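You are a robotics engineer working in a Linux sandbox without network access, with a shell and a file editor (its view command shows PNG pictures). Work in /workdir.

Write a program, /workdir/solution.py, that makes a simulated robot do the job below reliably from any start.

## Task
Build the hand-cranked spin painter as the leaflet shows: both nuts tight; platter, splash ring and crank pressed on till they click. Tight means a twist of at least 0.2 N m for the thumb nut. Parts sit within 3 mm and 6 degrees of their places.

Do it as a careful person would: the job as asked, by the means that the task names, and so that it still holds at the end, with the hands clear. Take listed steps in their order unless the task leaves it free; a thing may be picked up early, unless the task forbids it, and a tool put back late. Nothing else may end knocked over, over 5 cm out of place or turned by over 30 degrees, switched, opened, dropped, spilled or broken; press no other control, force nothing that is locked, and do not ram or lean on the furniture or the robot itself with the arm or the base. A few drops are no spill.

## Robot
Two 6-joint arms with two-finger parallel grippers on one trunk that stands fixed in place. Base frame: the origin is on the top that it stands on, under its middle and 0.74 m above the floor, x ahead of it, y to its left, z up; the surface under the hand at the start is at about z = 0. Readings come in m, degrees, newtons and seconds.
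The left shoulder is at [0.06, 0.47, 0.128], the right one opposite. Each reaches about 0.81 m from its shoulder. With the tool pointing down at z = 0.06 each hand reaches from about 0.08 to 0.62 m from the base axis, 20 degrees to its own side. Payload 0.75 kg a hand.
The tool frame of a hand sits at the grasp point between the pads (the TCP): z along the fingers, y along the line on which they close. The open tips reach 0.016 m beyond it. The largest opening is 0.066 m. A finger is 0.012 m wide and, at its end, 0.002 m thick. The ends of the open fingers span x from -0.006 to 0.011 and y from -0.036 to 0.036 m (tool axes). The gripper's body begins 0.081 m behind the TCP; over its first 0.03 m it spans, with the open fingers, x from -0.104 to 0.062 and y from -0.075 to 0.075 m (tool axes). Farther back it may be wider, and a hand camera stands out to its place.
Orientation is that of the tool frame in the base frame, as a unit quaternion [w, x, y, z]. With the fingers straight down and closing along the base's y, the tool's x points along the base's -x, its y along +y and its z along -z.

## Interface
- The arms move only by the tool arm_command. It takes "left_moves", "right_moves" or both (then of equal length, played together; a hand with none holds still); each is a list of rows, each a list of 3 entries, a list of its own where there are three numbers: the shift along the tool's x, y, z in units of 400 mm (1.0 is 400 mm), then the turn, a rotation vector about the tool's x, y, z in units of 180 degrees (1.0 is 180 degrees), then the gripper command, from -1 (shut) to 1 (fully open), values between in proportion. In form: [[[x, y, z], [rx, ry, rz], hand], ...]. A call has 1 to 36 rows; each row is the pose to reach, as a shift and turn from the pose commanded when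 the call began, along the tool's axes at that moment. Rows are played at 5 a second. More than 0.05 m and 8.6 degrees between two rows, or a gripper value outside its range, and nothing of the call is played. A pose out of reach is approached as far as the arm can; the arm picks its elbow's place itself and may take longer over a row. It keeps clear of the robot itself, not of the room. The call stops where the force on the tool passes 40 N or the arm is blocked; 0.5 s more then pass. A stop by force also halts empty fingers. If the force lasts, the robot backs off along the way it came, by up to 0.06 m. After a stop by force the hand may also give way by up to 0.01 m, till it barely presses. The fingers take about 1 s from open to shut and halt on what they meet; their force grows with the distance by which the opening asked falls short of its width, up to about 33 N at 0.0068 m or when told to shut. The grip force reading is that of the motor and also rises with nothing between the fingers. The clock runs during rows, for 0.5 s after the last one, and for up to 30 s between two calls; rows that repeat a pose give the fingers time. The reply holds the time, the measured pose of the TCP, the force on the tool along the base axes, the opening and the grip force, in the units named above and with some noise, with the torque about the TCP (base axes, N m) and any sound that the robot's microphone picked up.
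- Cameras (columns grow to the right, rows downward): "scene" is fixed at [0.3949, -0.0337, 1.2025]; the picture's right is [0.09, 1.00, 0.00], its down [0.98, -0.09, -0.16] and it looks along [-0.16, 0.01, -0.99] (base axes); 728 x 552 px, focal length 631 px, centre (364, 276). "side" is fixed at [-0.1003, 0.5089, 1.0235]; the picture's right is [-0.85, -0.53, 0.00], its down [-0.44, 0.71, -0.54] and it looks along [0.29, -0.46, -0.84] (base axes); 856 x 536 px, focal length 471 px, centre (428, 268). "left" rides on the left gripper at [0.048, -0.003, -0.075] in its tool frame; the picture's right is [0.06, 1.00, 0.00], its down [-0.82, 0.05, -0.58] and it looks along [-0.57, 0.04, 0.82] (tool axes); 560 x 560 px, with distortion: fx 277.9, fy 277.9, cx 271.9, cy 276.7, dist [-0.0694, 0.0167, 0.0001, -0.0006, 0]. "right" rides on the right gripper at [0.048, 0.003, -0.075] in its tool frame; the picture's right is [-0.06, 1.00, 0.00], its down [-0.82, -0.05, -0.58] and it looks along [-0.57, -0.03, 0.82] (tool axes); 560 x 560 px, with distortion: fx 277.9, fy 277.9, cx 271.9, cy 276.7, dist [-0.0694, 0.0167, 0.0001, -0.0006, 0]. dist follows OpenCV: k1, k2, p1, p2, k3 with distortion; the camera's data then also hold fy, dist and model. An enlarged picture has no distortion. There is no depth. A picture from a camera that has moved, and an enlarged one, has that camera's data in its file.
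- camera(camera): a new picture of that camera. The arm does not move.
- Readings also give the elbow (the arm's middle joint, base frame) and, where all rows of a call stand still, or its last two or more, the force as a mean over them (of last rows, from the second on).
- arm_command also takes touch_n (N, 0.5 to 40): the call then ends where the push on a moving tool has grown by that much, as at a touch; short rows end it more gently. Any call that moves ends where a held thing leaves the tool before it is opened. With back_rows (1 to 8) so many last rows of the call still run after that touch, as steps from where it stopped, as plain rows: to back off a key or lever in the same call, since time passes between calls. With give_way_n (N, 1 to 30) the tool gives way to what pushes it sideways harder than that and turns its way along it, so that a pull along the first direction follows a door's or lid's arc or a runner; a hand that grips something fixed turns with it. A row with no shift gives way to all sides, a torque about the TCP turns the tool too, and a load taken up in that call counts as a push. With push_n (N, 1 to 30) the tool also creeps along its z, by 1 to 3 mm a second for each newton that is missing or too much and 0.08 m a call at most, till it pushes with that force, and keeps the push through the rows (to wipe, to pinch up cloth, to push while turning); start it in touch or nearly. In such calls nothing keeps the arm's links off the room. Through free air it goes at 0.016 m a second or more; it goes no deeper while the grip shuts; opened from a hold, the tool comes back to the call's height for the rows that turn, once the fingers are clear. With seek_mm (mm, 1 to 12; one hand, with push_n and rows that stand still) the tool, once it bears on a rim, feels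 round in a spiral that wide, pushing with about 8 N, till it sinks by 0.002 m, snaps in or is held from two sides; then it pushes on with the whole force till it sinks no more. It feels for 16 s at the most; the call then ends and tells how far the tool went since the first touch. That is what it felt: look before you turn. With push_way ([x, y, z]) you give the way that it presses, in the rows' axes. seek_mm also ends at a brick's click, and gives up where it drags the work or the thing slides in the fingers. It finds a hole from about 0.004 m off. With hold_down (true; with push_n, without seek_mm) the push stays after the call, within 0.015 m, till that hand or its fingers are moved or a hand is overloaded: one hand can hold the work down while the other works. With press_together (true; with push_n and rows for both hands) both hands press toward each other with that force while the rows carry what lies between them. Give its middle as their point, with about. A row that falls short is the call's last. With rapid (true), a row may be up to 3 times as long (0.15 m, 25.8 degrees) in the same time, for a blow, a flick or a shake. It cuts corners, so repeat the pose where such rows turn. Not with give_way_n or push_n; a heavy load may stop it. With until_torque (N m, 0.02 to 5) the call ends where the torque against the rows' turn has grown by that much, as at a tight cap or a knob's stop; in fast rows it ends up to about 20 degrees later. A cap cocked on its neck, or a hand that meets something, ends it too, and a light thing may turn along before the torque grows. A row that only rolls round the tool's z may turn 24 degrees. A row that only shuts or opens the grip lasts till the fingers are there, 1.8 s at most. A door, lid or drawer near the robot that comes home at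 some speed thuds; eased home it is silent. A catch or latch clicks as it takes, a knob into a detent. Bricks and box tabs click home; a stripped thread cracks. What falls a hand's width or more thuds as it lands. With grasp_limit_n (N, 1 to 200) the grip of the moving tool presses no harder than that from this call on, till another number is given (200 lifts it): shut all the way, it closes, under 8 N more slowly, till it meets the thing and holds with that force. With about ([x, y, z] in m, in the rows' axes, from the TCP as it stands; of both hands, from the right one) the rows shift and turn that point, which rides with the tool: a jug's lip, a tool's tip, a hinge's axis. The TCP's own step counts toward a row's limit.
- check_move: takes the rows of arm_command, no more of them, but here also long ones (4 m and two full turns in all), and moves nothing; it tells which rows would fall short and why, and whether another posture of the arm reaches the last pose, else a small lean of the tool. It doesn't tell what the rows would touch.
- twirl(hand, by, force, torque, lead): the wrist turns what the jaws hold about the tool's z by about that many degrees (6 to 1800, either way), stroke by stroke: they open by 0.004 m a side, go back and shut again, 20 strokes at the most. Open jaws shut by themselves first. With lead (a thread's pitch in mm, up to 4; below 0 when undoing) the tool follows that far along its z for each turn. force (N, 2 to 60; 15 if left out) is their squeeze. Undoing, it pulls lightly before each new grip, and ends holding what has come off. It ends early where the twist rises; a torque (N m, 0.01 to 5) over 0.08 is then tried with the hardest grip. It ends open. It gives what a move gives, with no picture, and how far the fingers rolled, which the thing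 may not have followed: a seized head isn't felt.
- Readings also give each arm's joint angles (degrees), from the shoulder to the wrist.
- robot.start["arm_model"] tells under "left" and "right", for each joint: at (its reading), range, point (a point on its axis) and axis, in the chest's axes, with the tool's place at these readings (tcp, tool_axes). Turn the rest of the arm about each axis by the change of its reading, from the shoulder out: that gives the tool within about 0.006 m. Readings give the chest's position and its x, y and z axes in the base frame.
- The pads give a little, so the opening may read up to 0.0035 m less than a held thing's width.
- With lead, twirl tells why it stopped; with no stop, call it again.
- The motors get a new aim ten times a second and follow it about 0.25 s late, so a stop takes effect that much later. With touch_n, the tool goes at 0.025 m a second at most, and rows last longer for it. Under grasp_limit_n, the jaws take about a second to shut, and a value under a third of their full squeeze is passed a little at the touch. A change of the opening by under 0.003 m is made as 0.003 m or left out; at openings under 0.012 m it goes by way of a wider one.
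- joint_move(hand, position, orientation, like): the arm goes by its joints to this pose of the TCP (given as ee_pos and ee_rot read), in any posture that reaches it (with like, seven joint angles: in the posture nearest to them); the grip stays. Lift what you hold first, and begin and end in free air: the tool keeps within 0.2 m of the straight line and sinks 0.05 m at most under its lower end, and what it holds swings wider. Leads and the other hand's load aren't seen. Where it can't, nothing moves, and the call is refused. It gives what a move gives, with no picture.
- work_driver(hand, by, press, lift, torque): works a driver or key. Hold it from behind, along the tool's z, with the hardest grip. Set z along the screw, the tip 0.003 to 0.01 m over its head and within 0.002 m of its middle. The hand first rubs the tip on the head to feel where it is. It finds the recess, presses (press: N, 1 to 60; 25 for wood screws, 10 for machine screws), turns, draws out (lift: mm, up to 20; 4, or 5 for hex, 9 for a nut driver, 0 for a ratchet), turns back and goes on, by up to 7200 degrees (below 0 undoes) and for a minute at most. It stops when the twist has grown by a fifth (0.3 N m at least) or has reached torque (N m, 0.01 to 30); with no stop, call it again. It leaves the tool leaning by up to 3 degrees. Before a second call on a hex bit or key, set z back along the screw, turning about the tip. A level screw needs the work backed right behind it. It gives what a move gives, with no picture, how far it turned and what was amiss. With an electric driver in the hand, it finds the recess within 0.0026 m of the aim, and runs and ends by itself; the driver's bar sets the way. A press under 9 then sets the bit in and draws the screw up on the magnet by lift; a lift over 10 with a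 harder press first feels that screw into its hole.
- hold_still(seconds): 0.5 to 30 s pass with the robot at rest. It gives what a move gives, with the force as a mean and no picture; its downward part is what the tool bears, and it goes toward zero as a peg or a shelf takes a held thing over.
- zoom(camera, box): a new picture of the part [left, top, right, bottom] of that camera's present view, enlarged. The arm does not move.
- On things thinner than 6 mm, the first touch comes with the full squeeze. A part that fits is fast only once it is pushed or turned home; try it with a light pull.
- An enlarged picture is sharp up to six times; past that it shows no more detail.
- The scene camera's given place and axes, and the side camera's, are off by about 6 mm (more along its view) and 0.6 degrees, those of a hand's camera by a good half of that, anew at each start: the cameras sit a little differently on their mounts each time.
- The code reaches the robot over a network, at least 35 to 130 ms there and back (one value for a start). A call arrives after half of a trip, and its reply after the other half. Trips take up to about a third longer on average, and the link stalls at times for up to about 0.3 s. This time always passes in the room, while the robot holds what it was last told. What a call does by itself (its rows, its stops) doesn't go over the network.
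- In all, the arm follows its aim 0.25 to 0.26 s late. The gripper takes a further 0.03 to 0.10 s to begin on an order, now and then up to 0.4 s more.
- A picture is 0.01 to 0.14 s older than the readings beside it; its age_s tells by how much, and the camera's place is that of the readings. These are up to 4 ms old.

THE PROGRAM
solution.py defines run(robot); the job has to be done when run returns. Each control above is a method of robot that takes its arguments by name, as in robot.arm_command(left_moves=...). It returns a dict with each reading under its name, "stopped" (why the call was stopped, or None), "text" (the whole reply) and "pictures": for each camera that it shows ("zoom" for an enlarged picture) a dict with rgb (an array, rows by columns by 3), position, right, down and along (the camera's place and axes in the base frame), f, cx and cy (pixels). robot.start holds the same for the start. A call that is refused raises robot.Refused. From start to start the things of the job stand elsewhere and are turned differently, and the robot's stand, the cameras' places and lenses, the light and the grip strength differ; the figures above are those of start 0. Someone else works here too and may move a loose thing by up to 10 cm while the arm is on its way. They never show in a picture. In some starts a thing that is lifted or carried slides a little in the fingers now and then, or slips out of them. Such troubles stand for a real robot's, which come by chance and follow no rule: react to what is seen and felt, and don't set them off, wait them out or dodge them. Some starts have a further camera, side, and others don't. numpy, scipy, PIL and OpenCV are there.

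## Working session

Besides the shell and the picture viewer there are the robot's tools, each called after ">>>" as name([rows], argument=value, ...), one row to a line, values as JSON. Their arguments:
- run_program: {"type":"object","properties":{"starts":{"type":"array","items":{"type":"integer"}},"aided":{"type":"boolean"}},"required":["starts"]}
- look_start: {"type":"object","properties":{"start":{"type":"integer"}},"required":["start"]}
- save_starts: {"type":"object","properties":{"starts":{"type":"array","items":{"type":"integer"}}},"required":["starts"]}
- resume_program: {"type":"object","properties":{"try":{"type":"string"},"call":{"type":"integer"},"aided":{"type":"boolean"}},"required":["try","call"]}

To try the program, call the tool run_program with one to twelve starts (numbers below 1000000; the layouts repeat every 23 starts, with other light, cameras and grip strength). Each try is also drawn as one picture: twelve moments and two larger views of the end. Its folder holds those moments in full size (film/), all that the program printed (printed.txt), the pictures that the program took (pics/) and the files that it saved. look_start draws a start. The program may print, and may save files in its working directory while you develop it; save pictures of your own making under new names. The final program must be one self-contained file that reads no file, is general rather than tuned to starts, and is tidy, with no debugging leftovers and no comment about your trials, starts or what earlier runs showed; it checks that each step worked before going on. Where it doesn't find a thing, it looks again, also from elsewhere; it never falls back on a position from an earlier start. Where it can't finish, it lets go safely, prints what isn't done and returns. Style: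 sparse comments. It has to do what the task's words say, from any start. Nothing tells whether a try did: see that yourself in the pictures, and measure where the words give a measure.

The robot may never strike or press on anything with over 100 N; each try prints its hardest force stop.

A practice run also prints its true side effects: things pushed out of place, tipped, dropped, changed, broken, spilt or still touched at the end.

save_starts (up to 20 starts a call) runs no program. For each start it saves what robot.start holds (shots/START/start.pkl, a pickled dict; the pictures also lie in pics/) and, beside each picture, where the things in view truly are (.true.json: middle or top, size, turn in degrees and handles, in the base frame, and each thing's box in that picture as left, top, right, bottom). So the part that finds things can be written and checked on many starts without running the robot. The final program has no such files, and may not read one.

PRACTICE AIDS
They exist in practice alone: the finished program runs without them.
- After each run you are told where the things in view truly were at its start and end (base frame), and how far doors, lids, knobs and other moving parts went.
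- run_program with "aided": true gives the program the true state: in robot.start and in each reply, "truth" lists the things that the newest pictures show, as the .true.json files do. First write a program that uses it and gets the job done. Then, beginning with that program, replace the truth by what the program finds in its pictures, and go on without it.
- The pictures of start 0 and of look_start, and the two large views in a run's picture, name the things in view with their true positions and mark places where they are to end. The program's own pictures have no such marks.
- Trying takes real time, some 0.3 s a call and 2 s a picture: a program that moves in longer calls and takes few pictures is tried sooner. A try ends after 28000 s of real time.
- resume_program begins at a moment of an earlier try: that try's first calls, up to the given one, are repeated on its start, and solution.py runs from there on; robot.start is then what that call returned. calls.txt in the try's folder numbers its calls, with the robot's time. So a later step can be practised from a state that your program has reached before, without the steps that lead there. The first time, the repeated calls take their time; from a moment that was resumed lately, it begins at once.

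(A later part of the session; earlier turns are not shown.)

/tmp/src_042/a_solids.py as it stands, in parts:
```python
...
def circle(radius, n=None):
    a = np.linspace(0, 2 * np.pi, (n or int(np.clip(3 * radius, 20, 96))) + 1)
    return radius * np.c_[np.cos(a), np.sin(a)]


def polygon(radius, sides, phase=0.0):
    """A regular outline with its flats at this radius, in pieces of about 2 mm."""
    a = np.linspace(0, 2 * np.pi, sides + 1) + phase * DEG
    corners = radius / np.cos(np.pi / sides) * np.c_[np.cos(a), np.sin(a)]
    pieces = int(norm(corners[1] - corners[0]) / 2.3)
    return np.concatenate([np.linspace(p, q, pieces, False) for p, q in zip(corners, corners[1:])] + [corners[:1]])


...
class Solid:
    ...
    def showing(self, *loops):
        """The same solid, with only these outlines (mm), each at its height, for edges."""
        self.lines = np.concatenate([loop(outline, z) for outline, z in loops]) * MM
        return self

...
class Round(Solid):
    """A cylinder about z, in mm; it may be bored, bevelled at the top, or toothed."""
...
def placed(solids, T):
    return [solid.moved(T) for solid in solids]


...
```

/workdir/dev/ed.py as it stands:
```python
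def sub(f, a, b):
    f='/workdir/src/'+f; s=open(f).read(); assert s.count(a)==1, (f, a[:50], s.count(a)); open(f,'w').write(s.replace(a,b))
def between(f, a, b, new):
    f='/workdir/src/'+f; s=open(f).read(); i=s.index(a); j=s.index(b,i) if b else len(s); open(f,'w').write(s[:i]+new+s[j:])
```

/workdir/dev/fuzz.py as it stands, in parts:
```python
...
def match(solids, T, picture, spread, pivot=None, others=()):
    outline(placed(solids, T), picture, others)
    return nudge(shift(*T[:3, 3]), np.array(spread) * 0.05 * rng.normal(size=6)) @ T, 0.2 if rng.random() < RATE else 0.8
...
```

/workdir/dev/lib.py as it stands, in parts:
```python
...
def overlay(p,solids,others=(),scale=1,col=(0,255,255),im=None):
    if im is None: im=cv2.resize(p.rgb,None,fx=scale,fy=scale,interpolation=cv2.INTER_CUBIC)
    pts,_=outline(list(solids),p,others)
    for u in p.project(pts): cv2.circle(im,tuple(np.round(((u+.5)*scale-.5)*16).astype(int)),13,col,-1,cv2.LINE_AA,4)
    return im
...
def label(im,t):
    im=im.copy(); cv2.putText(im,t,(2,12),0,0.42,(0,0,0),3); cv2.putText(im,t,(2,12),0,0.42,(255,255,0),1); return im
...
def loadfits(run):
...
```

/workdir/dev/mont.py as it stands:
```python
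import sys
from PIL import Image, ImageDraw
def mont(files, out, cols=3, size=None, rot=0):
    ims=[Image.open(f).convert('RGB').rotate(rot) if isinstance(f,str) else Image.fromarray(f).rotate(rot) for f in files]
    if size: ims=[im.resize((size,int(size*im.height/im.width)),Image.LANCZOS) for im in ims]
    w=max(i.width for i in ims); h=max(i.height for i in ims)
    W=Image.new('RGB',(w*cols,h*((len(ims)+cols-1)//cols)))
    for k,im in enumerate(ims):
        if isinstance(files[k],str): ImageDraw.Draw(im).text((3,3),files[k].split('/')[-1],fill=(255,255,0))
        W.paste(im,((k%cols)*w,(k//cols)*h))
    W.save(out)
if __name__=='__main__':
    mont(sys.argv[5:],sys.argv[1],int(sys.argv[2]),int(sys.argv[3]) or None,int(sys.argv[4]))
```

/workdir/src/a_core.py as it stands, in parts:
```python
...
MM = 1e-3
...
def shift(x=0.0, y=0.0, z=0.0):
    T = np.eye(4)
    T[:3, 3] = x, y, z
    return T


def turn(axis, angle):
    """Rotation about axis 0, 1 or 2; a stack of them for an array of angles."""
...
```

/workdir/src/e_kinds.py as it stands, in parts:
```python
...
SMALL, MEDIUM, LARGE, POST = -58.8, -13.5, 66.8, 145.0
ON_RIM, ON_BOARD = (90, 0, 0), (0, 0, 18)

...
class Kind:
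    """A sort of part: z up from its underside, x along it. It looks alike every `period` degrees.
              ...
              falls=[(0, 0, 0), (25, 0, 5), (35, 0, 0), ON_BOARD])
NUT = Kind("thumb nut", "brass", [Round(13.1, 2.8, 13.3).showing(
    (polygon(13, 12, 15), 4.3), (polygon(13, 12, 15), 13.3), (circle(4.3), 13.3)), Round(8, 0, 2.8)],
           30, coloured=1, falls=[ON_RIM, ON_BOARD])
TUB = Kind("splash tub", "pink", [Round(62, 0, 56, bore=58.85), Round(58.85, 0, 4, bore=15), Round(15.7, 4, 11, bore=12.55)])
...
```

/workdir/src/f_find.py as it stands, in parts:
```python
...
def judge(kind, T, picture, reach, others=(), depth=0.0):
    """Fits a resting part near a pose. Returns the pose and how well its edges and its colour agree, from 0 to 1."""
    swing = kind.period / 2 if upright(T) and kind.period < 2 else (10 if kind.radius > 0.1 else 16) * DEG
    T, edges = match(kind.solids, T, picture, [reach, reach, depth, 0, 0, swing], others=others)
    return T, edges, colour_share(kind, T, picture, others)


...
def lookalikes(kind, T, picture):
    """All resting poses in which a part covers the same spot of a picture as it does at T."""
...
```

```bash
cd /workdir; cat dev/main.py dev/final.py dev/mainnoside.py dev/maindrop.py dev/z2.py dev/lib.py dev/sm.sh dev/vf.py; cat dev/devwrap.py
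```

```text
def run(robot):
    robot = Recorder(robot); t = time.time(); k = -1
    try:
        if STATE:
            ws = loads(base64.b64decode(STATE)); robot.n = CALL
        else:
            ws = Workshop(robot); ws.prepare()
            for p in ws.room.parts: dbg(p.kind.name, pose(p.T), round(p.score, 2))
        for k in range(FIRST, LAST):
            checkpoint(ws, k); dbg('==== seat', k, SEATS[k].kind.name, 'real', round(time.time() - t), 'clock', robot.t)
            try: ws.persist(SEATS[k])
            except Failed:
                print('GAVE UP', k); dbg('GAVE UP'); ws.free_hand()
                if k < 9: raise
        checkpoint(ws, LAST); ws.withdraw(); ws.overview(); print('done', robot.t, round(time.time() - t))
    except Exception:
        dbg(traceback.format_exc()); print(k, traceback.format_exc()[-80:]); checkpoint(ws, 'x')
    finally:
        robot.save()


def run(robot):
    workshop, todo = Workshop(robot), list(SEATS)
    try:
        workshop.prepare()
        while todo:
            workshop.persist(todo[0])
            todo.pop(0)
    except (*TROUBLES, robot.Refused) as trouble:
        print(f"Stopped, as {trouble}. Not fitted: {', '.join(seat.kind.name for seat in todo)}.")
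    workshop.withdraw()

def run(robot):
    robot = Recorder(robot); robot.start = {**robot.start, "pictures": {k: v for k, v in robot.start["pictures"].items() if k != "side"}}; t = time.time(); k = -1
    try:
        if STATE:
            ws = loads(base64.b64decode(STATE)); robot.n = CALL
        else:
            ws = Workshop(robot); ws.prepare()
            for p in ws.room.parts: dbg(p.kind.name, pose(p.T), round(p.score, 2))
        for k in range(FIRST, LAST):
            checkpoint(ws, k); dbg('==== seat', k, SEATS[k].kind.name, 'real', round(time.time() - t), 'clock', robot.t)
            try: ws.persist(SEATS[k])
            except Failed:
                print('GAVE UP', k); dbg('GAVE UP'); ws.free_hand()
                if k < 9: raise
        checkpoint(ws, LAST); ws.withdraw(); ws.overview(); print('done', robot.t, round(time.time() - t))
    except Exception:
        dbg(traceback.format_exc()); print(k, traceback.format_exc()[-80:]); checkpoint(ws, 'x')
    finally:
        robot.save()

_DROPS = {COLLAR: [(40, 30, 0)], SMALL_GEAR: [(35, 15, 0)], SPACER: [(35, 55, 0), (25, 0, 0)], WASHER: [(25, 0, 0), (25, 0, 35)], PLATTER: [(25, 10, 0)],
          NUT: [(30, 25, 0)], BRIDGE: [(25, 0, 0)], MEDIUM_GEAR: [(30, 15, 0)], CRANK: [(30, 0, 0)], RING: [(25, 0, 0)], CANVAS: [(30, 15, 0)]}
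_lift = Handling.lift
_seen = set()
def _droplift(self, height):
    if sys._getframe(1).f_code.co_name == 'take' and _DROPS.get(self.held.kind) and _SEAT[0] not in _seen and self.held.T[2, 3] < 0.015:
        _seen.add(_SEAT[0]); h, tilt, side = _DROPS[self.held.kind].pop(0); arm = self.active
        _lift(self, h * MM); at = arm.tool() @ PINCH
        for sign in (1, -1):
            T = at @ shift(y=sign * side * MM) @ turn(1, sign * tilt * DEG) @ inv(PINCH); q = arm.joints(T)
            if reachable(q) and self.room.clearance(arm, q, arm.width, self.room.obstacles()) > 0.004:
                back = arm.q.copy(); arm.travel([q]); break
        else: back = None
        dbg('INJECT drop', self.held.kind.name, back is not None)
        arm.play([arm.aim] * 3, 1.0); _lift(self, 50 * MM)
        if back is not None: arm.travel([arm.joints(shift(z=0.05) @ arm.tool(back))])
        arm.play([arm.aim] * 3, -1.0)
        return
    _lift(self, height)
Handling.lift = _droplift
_SEAT = [None]
_persist = Workshop.persist
def _pp(self, seat): _SEAT[0] = seat; return _persist(self, seat)
Workshop.persist = _pp

def run(robot):
    robot = Recorder(robot); t = time.time(); k = -1
    try:
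        if STATE:
            ws = loads(base64.b64decode(STATE)); robot.n = CALL
        else:
            ws = Workshop(robot); ws.prepare(); ws.part(BASE).fitted = True
            for p in ws.room.parts: dbg(p.kind.name, pose(p.T), round(p.score, 2))
        ws.ATTEMPTS = 6
        for k in range(FIRST, LAST):
            checkpoint(ws, k); dbg('==== seat', k, SEATS[k].kind.name, 'real', round(time.time() - t), 'clock', robot.t)
            try: ws.persist(SEATS[k])
            except Failed:
                print('GAVE UP', k); dbg('GAVE UP'); ws.free_hand()
                if k < 9: raise
        checkpoint(ws, LAST); ws.park(); ws.overview(); print('done', robot.t, round(time.time() - t))
    except Exception:
        dbg(traceback.format_exc()); print(k, traceback.format_exc()[-80:]); checkpoint(ws, 'x')
    finally:
        robot.save()
exec(open('/workdir/dev/lib.py').read())
def dbg(*a): pass
run=sys.argv[1]; rng=np.random.default_rng(1)
for k in map(int,sys.argv[2:]):
  seat=SEATS[k]; kind=seat.kind
  for fi,fall in enumerate(kind.falls):
    outs=[]; t=time.time()
    for n in range(6):
        ws=loadck(run,str(k)); ws.search=lambda *a:None; room=ws.room
        loose=[p for p in room.parts if p.kind is kind and not p.fitted]; part=max(loose,key=lambda p:p.score)
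        room.parts=[p for p in room.parts if p is part or p not in loose]
        xy=part.T[:2,3]+rng.normal(size=2)*0.005
        probe=Part(kind,fall)
        if probe.support is BASE: xy=apply(ws.part(BASE).T,[rng.uniform(-0.12,0.12),rng.choice([-1,1])*0.045,0])[:2]
        elif kind is WASHER:
            rest=max([p for p in room.parts if p.kind is WASHER_REST],key=lambda p:p.score)
            xy=apply(rest.T,[0,0 if probe.support else 0.035,0])[:2]
        part.T=flat(*xy,0,rng.uniform(0,6.283))@fall; res=[]
        for _ in range(4):
            room.tried=[]
            try: p=ws.plan(seat)
            except Failed as e: res.append('FAIL'); break
            res.append('%.0f+%.0f'%(p.pick.cost,p.place.cost))
            if p.seat: break
            p.part.T=p.goal
        outs.append('>'.join(res))
    print(kind.name,fi,outs,'%.0fs'%(time.time()-t),flush=True)
import sys, glob, json, pickle, os
from PIL import Image
for _f in sorted(glob.glob('/workdir/src/*.py')): exec(compile(open(_f).read(), _f, 'exec'))
np.set_printoptions(precision=2, suppress=True, linewidth=220)
def loadpic(f, source=None):
    d = json.load(open(f[:-4] + '.json')); d['rgb'] = np.array(Image.open(f).convert('RGB')); return d
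class FakeRobot:
    def __init__(s, run):
        s.start, s.log = pickle.load(open(run + '/log.pkl', 'rb'))
        s.start['pictures'] = {f.split('_')[-1][:-4]: loadpic(f) for f in glob.glob(run + '/pics/000_*.png')}
def picfiles(run):
    return [f for f in sorted(glob.glob(run + '/pics/*.png'), key=lambda f: int(f.split('/')[-1].split('_')[0])) if not f.split('/')[-1].startswith('000_')]
from mont import mont
def unpack(d):
    p = Picture.__new__(Picture); p.__dict__.update(d); return p
def loadviews(run):
    out, arms = pickle.load(open(run + '/views.pkl', 'rb'))
    return [(n, unpack(d)) for n, d in out], arms
def replay(run, n=None):
    """pictures of a run, in order, with joints"""
    rb = FakeRobot(run); arms = {s: Arm(rb, s) for s in ('left', 'right')}; fs = iter(picfiles(run)); out = []; last = rb.start
    for i, (name, kw, r) in enumerate(rb.log):
        if name in ('camera', 'zoom'):
            p = Picture(loadpic(next(fs)), kw['camera']); p.call = i + 1
            if p.source in arms:
                a = arms[p.source]; p.joints = a.solve(p.given @ inv(a.mount)); p.masks = placed(fingers(last[p.source + '_grip_width']), inv(a.mount))
            out.append(p)
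            if n and len(out) >= n: break
        else: last = r
    return rb, arms, out
def overlay(p,solids,others=(),scale=1,col=(0,255,255),im=None):
    if im is None: im=cv2.resize(p.rgb,None,fx=scale,fy=scale,interpolation=cv2.INTER_CUBIC)
    pts,_=outline(list(solids),p,others)
    for u in p.project(pts): cv2.circle(im,tuple(np.round(((u+.5)*scale-.5)*16).astype(int)),13,col,-1,cv2.LINE_AA,4)
    return im
KINDS=[*KIT,WASHER_REST,BRIDGE_REST]
dbg=print
KN={k.name:k for k in KINDS}; KN['spinner base']=BASE
def truth_pose(t):
    return flat(t['centre'][0],t['centre'][1],t['foot_top_z'][0],t['yaw']*DEG)
def loadpics(run):
    out=[]
    for d in pickle.load(open(run+'/pics.pkl','rb')):
        p=unpack(d); p.masks=getattr(p,'masks',[]); out.append(p)
    return out
def crop(p,at,r,size=200):
    uv=p.project(np.array(at)); h=p.f*r/norm(np.array(at)-p.eye); s=size/(2*h)
    return cv2.warpAffine(p.rgb,np.float32([[s,0,size/2-s*uv[0]],[0,s,size/2-s*uv[1]]]),(size,size),flags=cv2.INTER_CUBIC)
def label(im,t):
    im=im.copy(); cv2.putText(im,t,(2,12),0,0.42,(0,0,0),3); cv2.putText(im,t,(2,12),0,0.42,(255,255,0),1); return im
def show(run,kind,T,r=None):
    ims=[]
    for k,p in enumerate(loadpics(run)):
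        if in_sight(p,T[None,:3,3].copy(),[])[0]:
            U,sc=judge(kind,T,p,0.008); pts=np.concatenate([apply(U@s.at,s.core) for s in kind.coloured])
            t=np.median(sample(p.tones,p.project(pts)),0)-p.table
            ims.append(label(crop(p,T[:3,3],r or kind.radius*1.8),'%d %.2f %.2f|%.1f %.2f %.2f'%(k,sc,colour_share(kind,U,p),t.mean(),t[0]-t[1],t[1]-t[2])))
    return ims
exec(open('/workdir/dev/devwrap.py').read().split('_pic_init')[0]); dbg=print
def picfile(run, call):
    return None
def loadfits(run):
    run='/workdir/runs/'+run
    fits=loads(open(run+'/fits.pkl','rb').read()); files=picfiles(run)
    npic=max(f['picture'].no for f in fits)
    log=pickle.load(open(run+'/log.pkl','rb'))[1]; total=sum(n in('camera','zoom') for n,_,_ in log)
    for f in fits:
        p=f['picture']
        if p.rgb is None:
            p.file=files[len(files)-total+p.no-1]; p.rgb=np.array(Image.open(p.file).convert('RGB')); p.__dict__.pop('tones',None)
    return fits
def viewfits(run, ids, out='v/f.png', cols=3, size=500, plain=False):
    fits=loadfits(run); ims=[]
    for i in ids:
        f=fits[i]; p=f['picture']; sc=size/p.rgb.shape[1]
        im=cv2.resize(p.rgb,None,fx=sc,fy=sc,interpolation=cv2.INTER_AREA if sc<1 else cv2.INTER_CUBIC)
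        if not plain: im=overlay(p,placed(f['solids'],f['out'][0]),f['others'],sc,im=im)
        ims.append(label(im,'%d %s %.2f'%(i,f['by'][0],f['out'][1])))
    mont(ims,'/workdir/'+out,min(cols,len(ims)))
def loadck(run, tag):
    return loads(open(sorted(glob.glob(f'/workdir/runs/{run}/ck_{tag}_*.pkl'))[0],'rb').read())
def plot(series, title='', xr=(-1,1), yr=(-2,2), size=(380,300)):
    im=np.full((size[1],size[0],3),255,np.uint8); X=lambda x:int((x-xr[0])/(xr[1]-xr[0])*size[0]); Y=lambda y:int((yr[1]-y)/(yr[1]-yr[0])*size[1])
    for k in np.linspace(0,1,5):
        x=xr[0]+k*(xr[1]-xr[0]); y=yr[0]+k*(yr[1]-yr[0]); cv2.line(im,(X(x),0),(X(x),size[1]),(200,)*3); cv2.line(im,(0,Y(y)),(size[0],Y(y)),(200,)*3)
    for (xs,ys),col in zip(series,((255,0,0),(0,0,255),(0,160,0),(200,130,0),(0,0,0),(200,0,200))):
        for x,y in zip(xs,ys): cv2.circle(im,(X(np.clip(x,*xr)),Y(np.clip(y,*yr))),2,col,-1)
    cv2.putText(im,f'{title} x{xr} y{yr}',(3,12),0,0.4,(0,0,0)); return im
class Knob(Round): pass
#!/bin/bash
# sm.sh RUN from to pattern
awk -v a=${2:-0} -v b=${3:-99999} '$1>=a && $1<=b' /workdir/runs/$1/dbg.txt | grep -v "   fit " | grep -E "${4:-====|TROUBLE|GAVE|INJECT|plan |inspect|stopped|heard}" | sed 's/ \[[-0-9. ]*\] \[[-0-9. ]*\]$//' | cut -c1-${5:-150}
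import sys; sys.path.insert(0,'/workdir/dev')
from lib import *
a=sys.argv[1:]
viewfits(a[0],[int(x) for x in a[1].split(',')],cols=int(a[2]) if len(a)>2 else 3,size=int(a[3]) if len(a)>3 else 500,plain=len(a)>4)

import pickle, time, sys, os, io, base64, zlib, traceback
np.set_printoptions(precision=2, suppress=True, linewidth=220)
_LOGF = None
_R = None
def dbg(*a):
    global _LOGF
    if _LOGF is None: _LOGF = open('dbg.txt', 'w')
    print(f'{_R.n if _R else 0:4d}', *a, file=_LOGF, flush=True)
def pose(T): return '[%.1f %.1f %.1f | %.1f tilt %.1f]' % (*(T[:3, 3] / MM), yaw_of(T) / DEG, np.arccos(np.clip(T[2, 2], -1, 1)) / DEG)
def six(d): return '(%.2f %.2f %.2f | %.2f %.2f %.2f)' % (*(d[:3] / MM), *(d[3:] / DEG))
def _named():
    out = {'K:' + k: v for k, v in globals().items() if isinstance(v, Kind)}
    out.update({'S:%d' % i: s for i, s in enumerate(SEATS)})
    out.update({'G:%s:%d' % (k.name, i): g for k, gs in GRIPS.items() for i, g in enumerate(gs)})
    out.update({'C:' + k: v for k, v in globals().items() if isinstance(v, type) and v.__module__ == Kind.__module__})
    out['robot'] = _R
    return out
def dumps(obj):
    ids = {id(v): k for k, v in _named().items() if v is not None}
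    class P(pickle.Pickler):
        def persistent_id(s, o):
            if isinstance(o, np.ndarray) and o.ndim == 3 and o.shape[0] > 200 and o.shape[1] > 200: return 'none'
            return ids.get(id(o))
    f = io.BytesIO(); P(f).dump(obj); return zlib.compress(f.getvalue())
def loads(b):
    named = _named()
    class U(pickle.Unpickler):
        def persistent_load(s, k): return named.get(k)
    return U(io.BytesIO(zlib.decompress(b))).load()
class Recorder:
    def __init__(s, robot):
        global _R
        _R = s
        s._r, s.start, s.Refused, s.log, s.n, s.npic = robot, robot.start, robot.Refused, [], 0, 0
        s.t = 0; s.fits = []; s.truths = []
    def __getattr__(s, name):
        def call(**kw):
            s.n += 1
            r = getattr(s._r, name)(**kw)
            s.t = r.get('time', s.t)
            if name in ('camera', 'zoom'):
                s.npic += 1
                if 'truth' in r: s.truths.append((s.n, s.npic, r['truth']))
            s.log.append((name, kw, {k: v for k, v in r.items() if k not in ('pictures', 'truth')}))
            ex = [x for x in r['text'].split('\n') if not x.startswith(('left_', 'right_', 'chest', 'time', 'left joints', 'right joints', 'taken', 'hardest', 'stops so')) and 'of its own' not in x]
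            if ex and name not in ('camera', 'zoom', 'check_move'): dbg(f'   [{name}]', ' | '.join(ex)[:400])
            return r
        return call
    def save(s):
        pickle.dump(({k: v for k, v in s.start.items() if k != 'pictures'}, s.log), open('log.pkl', 'wb'))
        pickle.dump(s.truths, open('truths.pkl', 'wb'))
        open('fits.pkl', 'wb').write(dumps(s.fits))
def checkpoint(ws, tag):
    views, links = ws.calibration.views, ws.calibration.links
    ws.calibration.views, ws.calibration.links = [], []
    open(f'ck_{tag}_{_R.n}.pkl', 'wb').write(dumps(ws))
    ws.calibration.views, ws.calibration.links = views, links
_pic_init = Picture.__init__
def _pi(self, *a):
    _pic_init(self, *a); self.no = _R.npic if _R else 0; self.call = _R.n if _R else 0
Picture.__init__ = _pi
_match = match
def match(solids, T, picture, spread, pivot=None, others=()):
    out = _match(solids, T, picture, spread, pivot, others)
    f = sys._getframe(1); names = []
    while f: names.append(f.f_code.co_name); f = f.f_back
    if _R and 'sightings' not in names:
        bare = copy.copy(picture); bare.rgb = None; bare.__dict__.pop('tones', None)
        if 'find_work' in names: return out
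        _R.fits.append(dict(by=names[:3], solids=solids, T=T, picture=bare, spread=spread, pivot=pivot, others=others, out=out))
        dbg('      fit', len(_R.fits) - 1, names[0] if names[0] != 'judge' else names[1], 'pic', picture.no, six(difference(out[0], T)), '%.2f' % out[1])
    return out
```

```bash
cd /workdir; ls runs | tail -20; grep -n "thumb nut\|TROUBLE\|grasp width" runs/048_start48/dbg.txt | tail -50; ls runs/048_start48 | head -30
```

```text
043_start8
044_start7
045_start10
045_start9
046_start11
046_start28
046_start30
046_start31
047_start23
047_start24
047_start25
047_start26
047_start27
047_start29
048_start29
048_start48
048_start51
048_start53
048_start55
048_start56
71:  64 thumb nut [475.2 51.0 0.0 | 10.5 tilt 0.0] 1.27
72:  64 thumb nut [213.5 275.4 0.0 | 7.9 tilt 0.0] 1.27
94:  75 grasp width 0.0178 0.02 32.9
149: 124 grasp width 0.0176 0.02 33.4
231: 191 grasp width 0.0176 0.02 32.7
291: 243 grasp width 0.0187 0.019899999999999998 32.7
344: 288 grasp width 0.0185 0.02 32.9
463: 392 grasp width 0.023 0.024 32.9
503: 423 grasp width 0.0194 0.022 32.7
531: 450 grasp width 0.0194 0.022 32.9
589: 499 grasp width 0.0203 0.022 32.7
645: 550 grasp width 0.0475 0.048 33.3
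715: 606 grasp width 0.0212 0.024 33.0
766: 646 grasp width 0.0212 0.024 33.4
803: 673 ==== seat 11 thumb nut real 1251 clock 696.5
804: 673 plan thumb nut [213.5 275.4 0.0 | 7.9 tilt 0.0] direct left 1.2 0.0 1.2 [-52.  -4. 139.   2.  45.  -1.] [ -53.   10.  106.    2.   64. -116.]
810: 679 inspect thumb nut [213.5 275.2 0.0 | 11.7 tilt 0.0] 0.74 1.00 0.74 1
817: 687 grasp width 0.0241 0.026000000000000002 33.0
819: 689 feel thumb nut (-1.10 0.02 0.34 | -0.25 0.07 -3.23) 0.72 width 0.0241
822: 691 feel thumb nut (-0.01 0.01 -0.02 | -0.11 0.02 -0.43) 0.76 width 0.0241
837: 705 feel thumb nut (0.34 0.01 -0.10 | -0.15 0.50 -0.34) 0.82 width 0.0241
841: 709 check thumb nut (-0.22 -0.15 6.95 | 0.00 0.00 1.76) 0.75 1.00 excess 7.0
927: 819 check thumb nut (-0.43 -0.27 -0.07 | 0.00 0.00 10.16) 0.79 0.75 excess -0.1
928: 819 ==== seat 12 thumb nut real 1745 clock 903.3
929: 819 plan thumb nut [475.2 51.0 0.0 | 10.5 tilt 0.0] relay [140.0 90.0 0.0 | -60.0 tilt 0.0] left 5.7 2.2 1.8 [-52.  48.  56.  21.  67. -70.] [-83.   9. 125.  18.  29. -36.]
951: 821 inspect thumb nut [472.2 48.9 0.0 | 2.7 tilt 0.0] 0.14 0.00 0.14 20
952: 821 TROUBLE the thumb nut was not where it had been seen 
954: 834 plan thumb nut [487.4 132.0 0.0 | -3.3 tilt 0.0] relay [80.0 -90.0 0.0 | -150.0 tilt 0.0] left 27.9 14.0 12.4 [ -52.   31.  103.   81.   36. -114.] [-72.  44.  78. -56.  63. 108.]
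976: 836 inspect thumb nut [486.1 132.6 0.0 | -6.1 tilt 0.0] 0.69 0.62 0.69 20
991: 853 grasp width 0.0 0.026000000000000002 26.1
992: 854 TROUBLE the fingers missed the thumb nut 
994: 867 plan thumb nut [486.1 132.6 0.0 | -6.1 tilt 0.0] relay [80.0 75.0 0.0 | 180.0 tilt 0.0] left 31.1 16.3 13.0 [ -52.   30.  105.   84.   33. -115.] [-65.  33.  98. -42.  80. 135.]
1016: 869 inspect thumb nut [499.5 132.3 -0.4 | -9.9 tilt 0.0] 0.81 0.54 0.23 20
1023: 877 grasp width 0.0 0.026000000000000002 26.0
1024: 878 TROUBLE the fingers missed the thumb nut 
1026: 891 TROUBLE no hand can bring the thumb nut 
1028: 902 TROUBLE no hand can bring the thumb nut 
1030: 913 TROUBLE no hand can bring the thumb nut 
1032: 924 TROUBLE no hand can bring the thumb nut 
1034: 935 TROUBLE no hand can bring the thumb nut 
1052: 949 grasp width 0.0302 0.0314 33.2
1100: 981 grasp width 0.0319 0.0334 33.4
1156:1024 grasp width 0.0497 0.0498 10.2
1206:1068 grasp width 0.0022 0.0032 33.0
1281:1143 grasp width 0.0137 0.014 33.1
1305:1165 grasp width 0.0144 0.016 33.5
1332:1190 grasp width 0.0229 0.024 33.1
calls.txt
ck_0_64.pkl
ck_10_633.pkl
ck_11_673.pkl
ck_12_819.pkl
ck_13_935.pkl
ck_14_970.pkl
ck_15_1012.pkl
ck_16_1056.pkl
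ck_17_1119.pkl
ck_18_1218.pkl
ck_1_113.pkl
ck_2_179.pkl
ck_3_228.pkl
ck_4_270.pkl
ck_5_378.pkl
ck_6_414.pkl
ck_7_486.pkl
ck_8_538.pkl
ck_9_589.pkl
dbg.txt
film
film.png
fits.pkl
log.pkl
pics
printed.txt
solution.py
truths.pkl
```

```bash
cd /workdir; sed -n 952,1026p runs/048_start48/dbg.txt | grep -v "   fit " | cut -c1-170; ls runs/048_start48/pics | tail -5; cat dev/p7.py
```

```text
 821 TROUBLE the thumb nut was not where it had been seen 
 824 find_work (-0.04 -0.35 0.00 | 0.00 0.00 -0.07) 0.67 0.67
 834 plan thumb nut [487.4 132.0 0.0 | -3.3 tilt 0.0] relay [80.0 -90.0 0.0 | -150.0 tilt 0.0] left 27.9 14.0 12.4 [ -52.   31.  103.   81.   36. -114.] [-72.  44.  78. -
 836 inspect thumb nut [486.1 132.6 0.0 | -6.1 tilt 0.0] 0.69 0.62 0.69 20
 838    approach [-1.1  -5.07 19.62] [-0.6  2.1  1.5]
 839    approach [ 1.29 -1.75 11.18] [ 0.7 -1.   2.1]
 840    approach [0.89 0.67 6.61] [ 1.7 -0.7  1.6]
 841    approach [ 1.97 -1.24  3.84] [-2.9  5.3  1.4]
 842    approach [ 0.99 -0.6   2.71] [-1.   2.2 -1.7]
 843    approach [ 0.99 -0.5   3.09] [-0.9  1.4 -3.2]
 844    approach [0.68 0.36 2.57] [ 3.  -4.  -2.1]
 845    approach [-2.93  0.8   0.39] [ 2.6 -2.5 -1.2]
 847    approach [1.81 0.2  9.49] [ 4.3 -4.8 -3.3]
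 848    approach [0.91 1.05 7.81] [ 3.3 -4.3 -0.9]
 849    approach [ 0.17 -0.42  4.85] [0.2 1.  2. ]
 850    approach [0.06 0.33 2.12] [1.2 0.3 2.4]
 851    approach [-0.1   0.43  0.81] [ 1.4 -1.1  2. ]
 852    approach [-0.28  0.01 -1.21] [-0.7  1.   2. ]
 853 grasp width 0.0 0.026000000000000002 26.1
 854 TROUBLE the fingers missed the thumb nut 
 857 find_work (0.02 -0.04 0.00 | 0.00 0.00 -0.02) 0.67 0.67
 867 plan thumb nut [486.1 132.6 0.0 | -6.1 tilt 0.0] relay [80.0 75.0 0.0 | 180.0 tilt 0.0] left 31.1 16.3 13.0 [ -52.   30.  105.   84.   33. -115.] [-65.  33.  98. -42
 869 inspect thumb nut [499.5 132.3 -0.4 | -9.9 tilt 0.0] 0.81 0.54 0.23 20
 871    approach [ 3.83 -4.39 19.97] [-3.4  3.6  2.4]
 872    approach [ 2.94  0.45 12.16] [ 0.5 -1.2  2. ]
 873    approach [-0.03 -0.23  7.64] [ 0.6 -0.2  1.4]
 874    approach [1.2  0.52 4.15] [-0.5 -0.5  1.8]
 875    approach [-1.27 -0.82  2.14] [ 1.2 -0.1  1.5]
 876    approach [-0.51  0.73 -1.68] [-1.8  0.9  1.9]
 877 grasp width 0.0 0.026000000000000002 26.0
 878 TROUBLE the fingers missed the thumb nut 
 881 find_work (0.00 0.01 0.00 | 0.00 0.00 0.01) 0.68 0.68
 891 TROUBLE no hand can bring the thumb nut 
989_left.png
990_zoom.json
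990_zoom.png
992_zoom.json
992_zoom.png
import sys; sys.path.insert(0,'/workdir/dev')
from lib import *
a=loadfits('048_start48'); b=loadfits('048_start53'); ims=[]
def add(fits,call,k=0):
    f=[f for f in fits if f['picture'].call==call][k]; p=f['picture']; sc=400/p.rgb.shape[1]
    ims.append(label(overlay(p,placed(f['solids'],f['out'][0]),f['others'],sc,im=cv2.resize(p.rgb,None,fx=sc,fy=sc)),'%d %.2f'%(call,f['out'][1])))
add(a,836); add(a,869,-1); add(b,628,-1); add(b,640); add(b,657); add(b,676)
mont(ims,'/workdir/v/f.png',3); print(pose(loadck('048_start48',12).room.leaflet))
```

```bash
cd /workdir; dev/sm.sh 048_start53 600 1500 "====|TROUBLE|GAVE|plan |inspect|stopped|heard|check|feel|grasp" 160 | head -70
```

```text
 617 check thumb nut (0.87 0.45 -12.55 | 0.00 0.00 2.01) 0.19 0.00 excess -12.5
 620 check thumb nut (0.09 0.31 -6.37 | 0.00 0.00 2.65) 0.17 0.00 excess -6.4
 623 check thumb nut (-1.26 -0.10 -4.40 | 0.00 0.00 -6.43) 0.19 0.00 excess -4.4
 623 plan thumb nut [447.0 -182.2 0.0 | 0.4 tilt 0.0] direct right 2.4 0.6 1.8
 628 inspect thumb nut [449.1 -182.3 -3.4 | -14.2 tilt 0.0] 0.65 0.79 0.34 20
 637 grasp width 0.0258 0.026000000000000002 33.4
 640 feel thumb nut (0.32 -0.63 0.34 | -0.11 -0.09 0.17) 0.63 width 0.0258
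 642 feel thumb nut (-0.06 -0.02 0.09 | 0.10 -0.05 0.09) 0.64 width 0.0258
 653 feel thumb nut (0.05 0.02 -0.04 | -0.11 0.09 -0.01) 0.63 width 0.0258
 657 check thumb nut (0.43 -0.12 -3.89 | 0.00 0.00 8.36) 0.68 0.83 excess -3.9
 823 TROUBLE the thumb nut is not fast 
 839 check thumb nut (0.39 -0.36 -4.22 | 0.00 0.00 4.83) 0.75 0.67 excess -4.2
 925 TROUBLE the thumb nut is not seen on its post 
 941 check thumb nut (-0.01 1.04 -4.50 | 0.00 0.00 11.52) 0.67 0.71 excess -4.5
1118 TROUBLE the thumb nut is not fast 
1134 check thumb nut (0.47 0.54 -3.92 | 0.00 0.00 -7.11) 0.65 0.79 excess -3.9
1308 TROUBLE the thumb nut is not fast 
1324 check thumb nut (0.29 0.72 -3.92 | 0.00 0.00 -7.76) 0.72 0.79 excess -3.9
```

```bash
cd /workdir; cat > /tmp/v1.py <<'E'
import sys; sys.path.insert(0,'/workdir/dev')
from lib import *
a=loadfits('048_start48'); b=loadfits('048_start53'); ims=[]
def add(fits,call,k=0,plain=False):
    f=[f for f in fits if f['picture'].call==call][k]; p=f['picture']; sc=400/p.rgb.shape[1]
    im=cv2.resize(p.rgb,None,fx=sc,fy=sc)
    ims.append(label(im if plain else overlay(p,placed(f['solids'],f['out'][0]),f['others'],sc,im=im),'%d %.2f'%(call,f['out'][1])))
add(a,679,0,True); add(a,689,0,True); add(a,709,0,True); add(b,628,-1,True); add(b,640,0,True); add(b,657,0,True)
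mont(ims,'/workdir/v/f.png',3)
E
python /tmp/v1.py; dev/sm.sh 048_start53 540 625 "====|TROUBLE|GAVE|plan |inspect|stopped|heard|check|feel|grasp" 160
```

```text
 543 feel washer (-0.12 0.01 0.31 | -0.23 -0.27 0.00) 0.68 width 0.0212
 546 feel washer (0.03 -0.02 -0.02 | 0.02 0.08 -0.00) 0.65 width 0.0212
 550 check washer (-0.82 -0.70 0.77 | 0.00 0.00 -0.00) 0.80 1.00 excess 0.8
 550 ==== seat 10 washer real 1027 clock 542.6
 550 plan washer [486.5 -266.5 13.0 | 0.0 tilt 0.0] direct right 4.9 2.3 2.6
 555 inspect washer [486.6 -266.6 13.0 | 0.0 tilt 0.0] 0.77 1.00 0.77 1
 561 grasp width 0.0217 0.024 33.5
 563 feel washer (-0.26 -0.69 0.19 | 0.27 -1.31 0.00) 0.68 width 0.0217
 565 feel washer (0.20 0.09 -0.46 | -0.25 0.88 -0.00) 0.75 width 0.0217
 567 feel washer (0.11 0.03 -0.27 | 0.19 0.21 0.00) 0.74 width 0.0215
 577 feel washer (-0.01 0.03 0.08 | -0.37 0.09 0.00) 0.60 width 0.0215
 579 feel washer (-0.04 -0.01 0.08 | 0.36 0.07 -0.00) 0.55 width 0.0215
 583 check washer (-0.63 -0.26 0.27 | 0.00 0.00 0.00) 0.73 0.91 excess 0.3
 583 ==== seat 11 thumb nut real 1081 clock 571.5
 583 plan thumb nut [480.9 -146.3 0.0 | 0.4 tilt 0.0] direct right 1.1 0.2 0.8
 588 inspect thumb nut [481.3 -146.4 0.8 | 14.2 tilt 0.0] 0.79 0.75 0.62 1
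 596 grasp width 0.0241 0.026000000000000002 33.1
 598 feel thumb nut (-0.32 -0.38 0.02 | -0.58 -0.24 2.47) 0.66 width 0.0241
 599    [arm_command] heard: thud | stopped in row 6 (right hand): the held thing left the tool; the commanded pose is now the measured one
 599 TROUBLE the part slipped out of the fingers 
 617 check thumb nut (0.87 0.45 -12.55 | 0.00 0.00 2.01) 0.19 0.00 excess -12.5
 620 check thumb nut (0.09 0.31 -6.37 | 0.00 0.00 2.65) 0.17 0.00 excess -6.4
 623 check thumb nut (-1.26 -0.10 -4.40 | 0.00 0.00 -6.43) 0.19 0.00 excess -4.4
 623 plan thumb nut [447.0 -182.2 0.0 | 0.4 tilt 0.0] direct right 2.4 0.6 1.8
```

View /workdir/v/f.png

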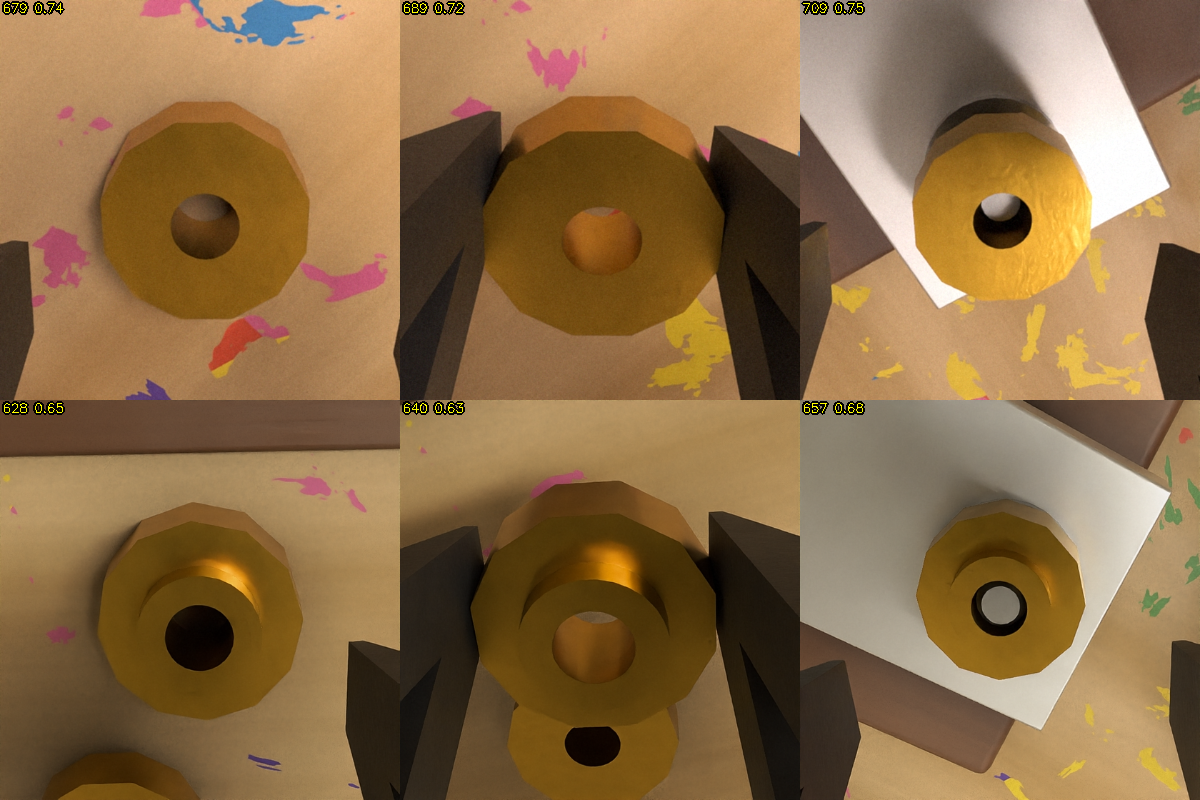

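```bash
cd /workdir/dev; cp -r ../src /tmp/src_048; cat > /tmp/p.py <<'E'
from ed import *
sub('e_kinds.py','''ON_RIM, ON_BOARD = (90, 0, 0), (0, 0, 18)''','''ON_RIM, ON_BOARD, ON_HEAD = (90, 0, 0), (0, 0, 18), (180, 0, 0)''')
sub('e_kinds.py','''NUT = Kind("thumb nut", "brass", [Round(13.1, 2.8, 13.3).showing(
    (polygon(13, 12, 15), 4.3), (polygon(13, 12, 15), 13.3), (circle(4.3), 13.3)), Round(8, 0, 2.8)],
           30, coloured=1, falls=[ON_RIM, ON_BOARD])''','''NUT = Kind("thumb nut", "brass", [
    Round(13.1, 4.3, 13.3).showing((polygon(13, 12, 15), 4.3), (polygon(13, 12, 15), 13.3), (circle(4.3), 13.3)),
    Round(8, 0, 4.3).showing((circle(8), 0), (circle(4.3), 0))], 30, coloured=1, falls=[ON_RIM, ON_BOARD, ON_HEAD])''')
E
PYTHONPATH=. python /tmp/p.py; cat > /tmp/t1.py <<'E'
import sys; sys.path.insert(0,'/workdir/dev')
from lib import *
def dbg(*a): pass
for run in ['048_start53','048_start48','048_start29','048_start51','048_start55','048_start56','047_start23','047_start24','047_start26','047_start27','046_start11','046_start28']:
    fits=loadfits(run); seen=set()
    for f in fits:
        if 'inspect' in f['by'] and len(f['solids'])==2 and abs(f['solids'][0].radius-0.0131)<1e-5 if hasattr(f['solids'][0],'radius') else False:
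            p=f['picture']
            if p.call in seen: continue
            seen.add(p.call); T0=f['T']
            a=judge(NUT,T0,p,0.008,f['others']); d=judge(NUT,a[0],p,0.003,f['others'],0.006)
            ls=[judge(NUT,T,p,0.006,f['others']) for T in lookalikes(NUT,T0,p)]
            fl=max((l for l in ls if l[0][2,2]<-0.9),key=lambda l:l[1]); rim=max((l for l in ls if abs(l[0][2,2])<0.5),key=lambda l:l[1])
            print(run,p.call,'old %.2f new %.2f deeper %.2f (%.1f) flipped %.2f rim %.2f'%(f['out'][1],a[1],d[1],d[0][2,3]/MM,fl[1],rim[1]),flush=True)
    del fits
E
python /tmp/t1.py
```

```text
048_start53 588 old 0.62 new 0.63 deeper 0.80 (0.8) flipped 0.32 rim 0.24
048_start53 628 old 0.34 new 0.34 deeper 0.65 (-3.4) flipped 0.59 rim 0.28
048_start53 1930 old 0.65 new 0.66 deeper 0.78 (0.8) flipped 0.32 rim 0.25
048_start48 679 old 0.74 new 0.76 deeper 0.75 (-0.0) flipped 0.33 rim 0.33
048_start48 821 old 0.14 new 0.12 deeper 0.12 (-3.0) flipped 0.12 rim 0.20
048_start48 836 old 0.69 new 0.67 deeper 0.77 (-0.5) flipped 0.32 rim 0.42
048_start48 869 old 0.23 new 0.22 deeper 0.58 (-0.1) flipped 0.21 rim 0.31
048_start29 807 old 0.74 new 0.76 deeper 0.77 (-0.2) flipped 0.27 rim 0.22
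048_start29 929 old 0.79 new 0.78 deeper 0.80 (-0.2) flipped 0.39 rim 0.34
048_start29 961 old 0.76 new 0.78 deeper 0.80 (0.2) flipped 0.27 rim 0.20
048_start51 683 old 0.72 new 0.72 deeper 0.75 (0.4) flipped 0.25 rim 0.23
048_start51 801 old 0.72 new 0.72 deeper 0.83 (0.5) flipped 0.26 rim 0.28
048_start51 830 old 0.77 new 0.78 deeper 0.80 (0.2) flipped 0.29 rim 0.31
048_start55 734 old 0.79 new 0.80 deeper 0.79 (0.0) flipped 0.32 rim 0.23
048_start55 858 old 0.75 new 0.76 deeper 0.78 (0.1) flipped 0.29 rim 0.30
048_start55 887 old 0.71 new 0.72 deeper 0.76 (-0.5) flipped 0.29 rim 0.25
048_start56 799 old 0.63 new 0.63 deeper 0.74 (-0.8) flipped 0.26 rim 0.21
048_start56 906 old 0.67 new 0.65 deeper 0.78 (-0.6) flipped 0.24 rim 0.22
048_start56 923 old 0.81 new 0.81 deeper 0.84 (-0.4) flipped 0.38 rim 0.25
048_start56 949 old 0.73 new 0.72 deeper 0.77 (-0.4) flipped 0.30 rim 0.24
047_start23 663 old 0.66 new 0.68 deeper 0.76 (-0.8) flipped 0.35 rim 0.17
047_start23 688 old 0.59 new 0.60 deeper 0.74 (-1.4) flipped 0.27 rim 0.19
047_start23 822 old 0.45 new 0.42 deeper 0.72 (-3.0) flipped 0.35 rim 0.26
047_start24 625 old 0.74 new 0.74 deeper 0.75 (-0.2) flipped 0.25 rim 0.21
047_start24 739 old 0.71 new 0.72 deeper 0.72 (-0.1) flipped 0.21 rim 0.21
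047_start24 769 old 0.77 new 0.77 deeper 0.78 (0.2) flipped 0.28 rim 0.20
047_start24 801 old 0.74 new 0.75 deeper 0.81 (0.4) flipped 0.29 rim 0.23
047_start26 644 old 0.67 new 0.68 deeper 0.75 (-0.6) flipped 0.31 rim 0.24
047_start26 752 old 0.72 new 0.74 deeper 0.74 (0.1) flipped 0.29 rim 0.26
047_start26 778 old 0.77 new 0.79 deeper 0.79 (0.1) flipped 0.26 rim 0.20
047_start27 613 old 0.72 new 0.72 deeper 0.77 (0.5) flipped 0.34 rim 0.30
047_start27 733 old 0.57 new 0.57 deeper 0.78 (0.2) flipped 0.41 rim 0.30
047_start27 761 old 0.82 new 0.83 deeper 0.85 (0.3) flipped 0.33 rim 0.33
046_start11 688 old 0.71 new 0.73 deeper 0.73 (0.1) flipped 0.23 rim 0.21
046_start11 816 old 0.73 new 0.73 deeper 0.77 (-0.4) flipped 0.33 rim 0.29
046_start11 851 old 0.75 new 0.77 deeper 0.81 (0.4) flipped 0.30 rim 0.18
046_start28 606 old 0.72 new 0.72 deeper 0.75 (-0.3) flipped 0.27 rim 0.25
046_start28 722 old 0.65 new 0.66 deeper 0.82 (-0.9) flipped 0.25 rim 0.30
046_start28 762 old 0.74 new 0.76 deeper 0.78 (0.4) flipped 0.25 rim 0.20
```

```bash
cd /workdir/dev; cat > /tmp/t2.py <<'E'
import sys; sys.path.insert(0,'/workdir/dev')
from lib import *
def dbg(*a): pass
fits=loadfits('048_start53'); ims=[]
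cs=[[f for f in fits if f['picture'].call==c][k] for c,k in ((628,-1),(640,0),(657,0))]
for hub in (4.0,4.5,5,5.5):
  for r in (7.5,8,8.5):
    sol=[Round(13.1, 4.3, 13.3).showing((polygon(13, 12, 15), 4.3), (polygon(13, 12, 15), 13.3)), Round(r, 4.3-hub, 4.3).showing((circle(r), 4.3-hub), (circle(4.3), 4.3-hub))]
    out=[]
    for f in cs:
        T=f['out'][0]@shift(z=17.6*MM)@turn(1,np.pi)
        U,s=match(sol,T,f['picture'],[2*MM,2*MM,3*MM,0,0,0.2]); out.append('%.2f %.1f'%(s,U[2,3]/MM))
        if hub==4.5 and r==8:
            p=f['picture']; sc=500/p.rgb.shape[1]; ims.append(overlay(p,placed(sol,U),(),sc,im=cv2.resize(p.rgb,None,fx=sc,fy=sc)))
    print(hub,r,out)
mont(ims,'/workdir/v/f.png',3)
E
python /tmp/t2.py
```

```text
4.0 7.5 ['0.63 14.3', '0.59 44.7', '0.66 76.8']
4.0 8 ['0.72 14.3', '0.68 44.7', '0.73 76.8']
4.0 8.5 ['0.64 14.3', '0.58 44.7', '0.66 76.8']
4.5 7.5 ['0.60 14.1', '0.58 44.7', '0.64 76.7']
4.5 8 ['0.66 14.2', '0.61 44.7', '0.71 76.7']
4.5 8.5 ['0.60 14.2', '0.57 44.7', '0.65 76.7']
5 7.5 ['0.52 14.2', '0.51 44.7', '0.57 76.7']
5 8 ['0.56 14.2', '0.53 44.7', '0.62 76.7']
5 8.5 ['0.53 14.2', '0.53 44.7', '0.57 76.7']
5.5 7.5 ['0.51 14.2', '0.51 44.7', '0.54 76.7']
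5.5 8 ['0.53 14.2', '0.53 44.7', '0.58 76.7']
5.5 8.5 ['0.53 14.2', '0.53 44.7', '0.56 76.7']
```

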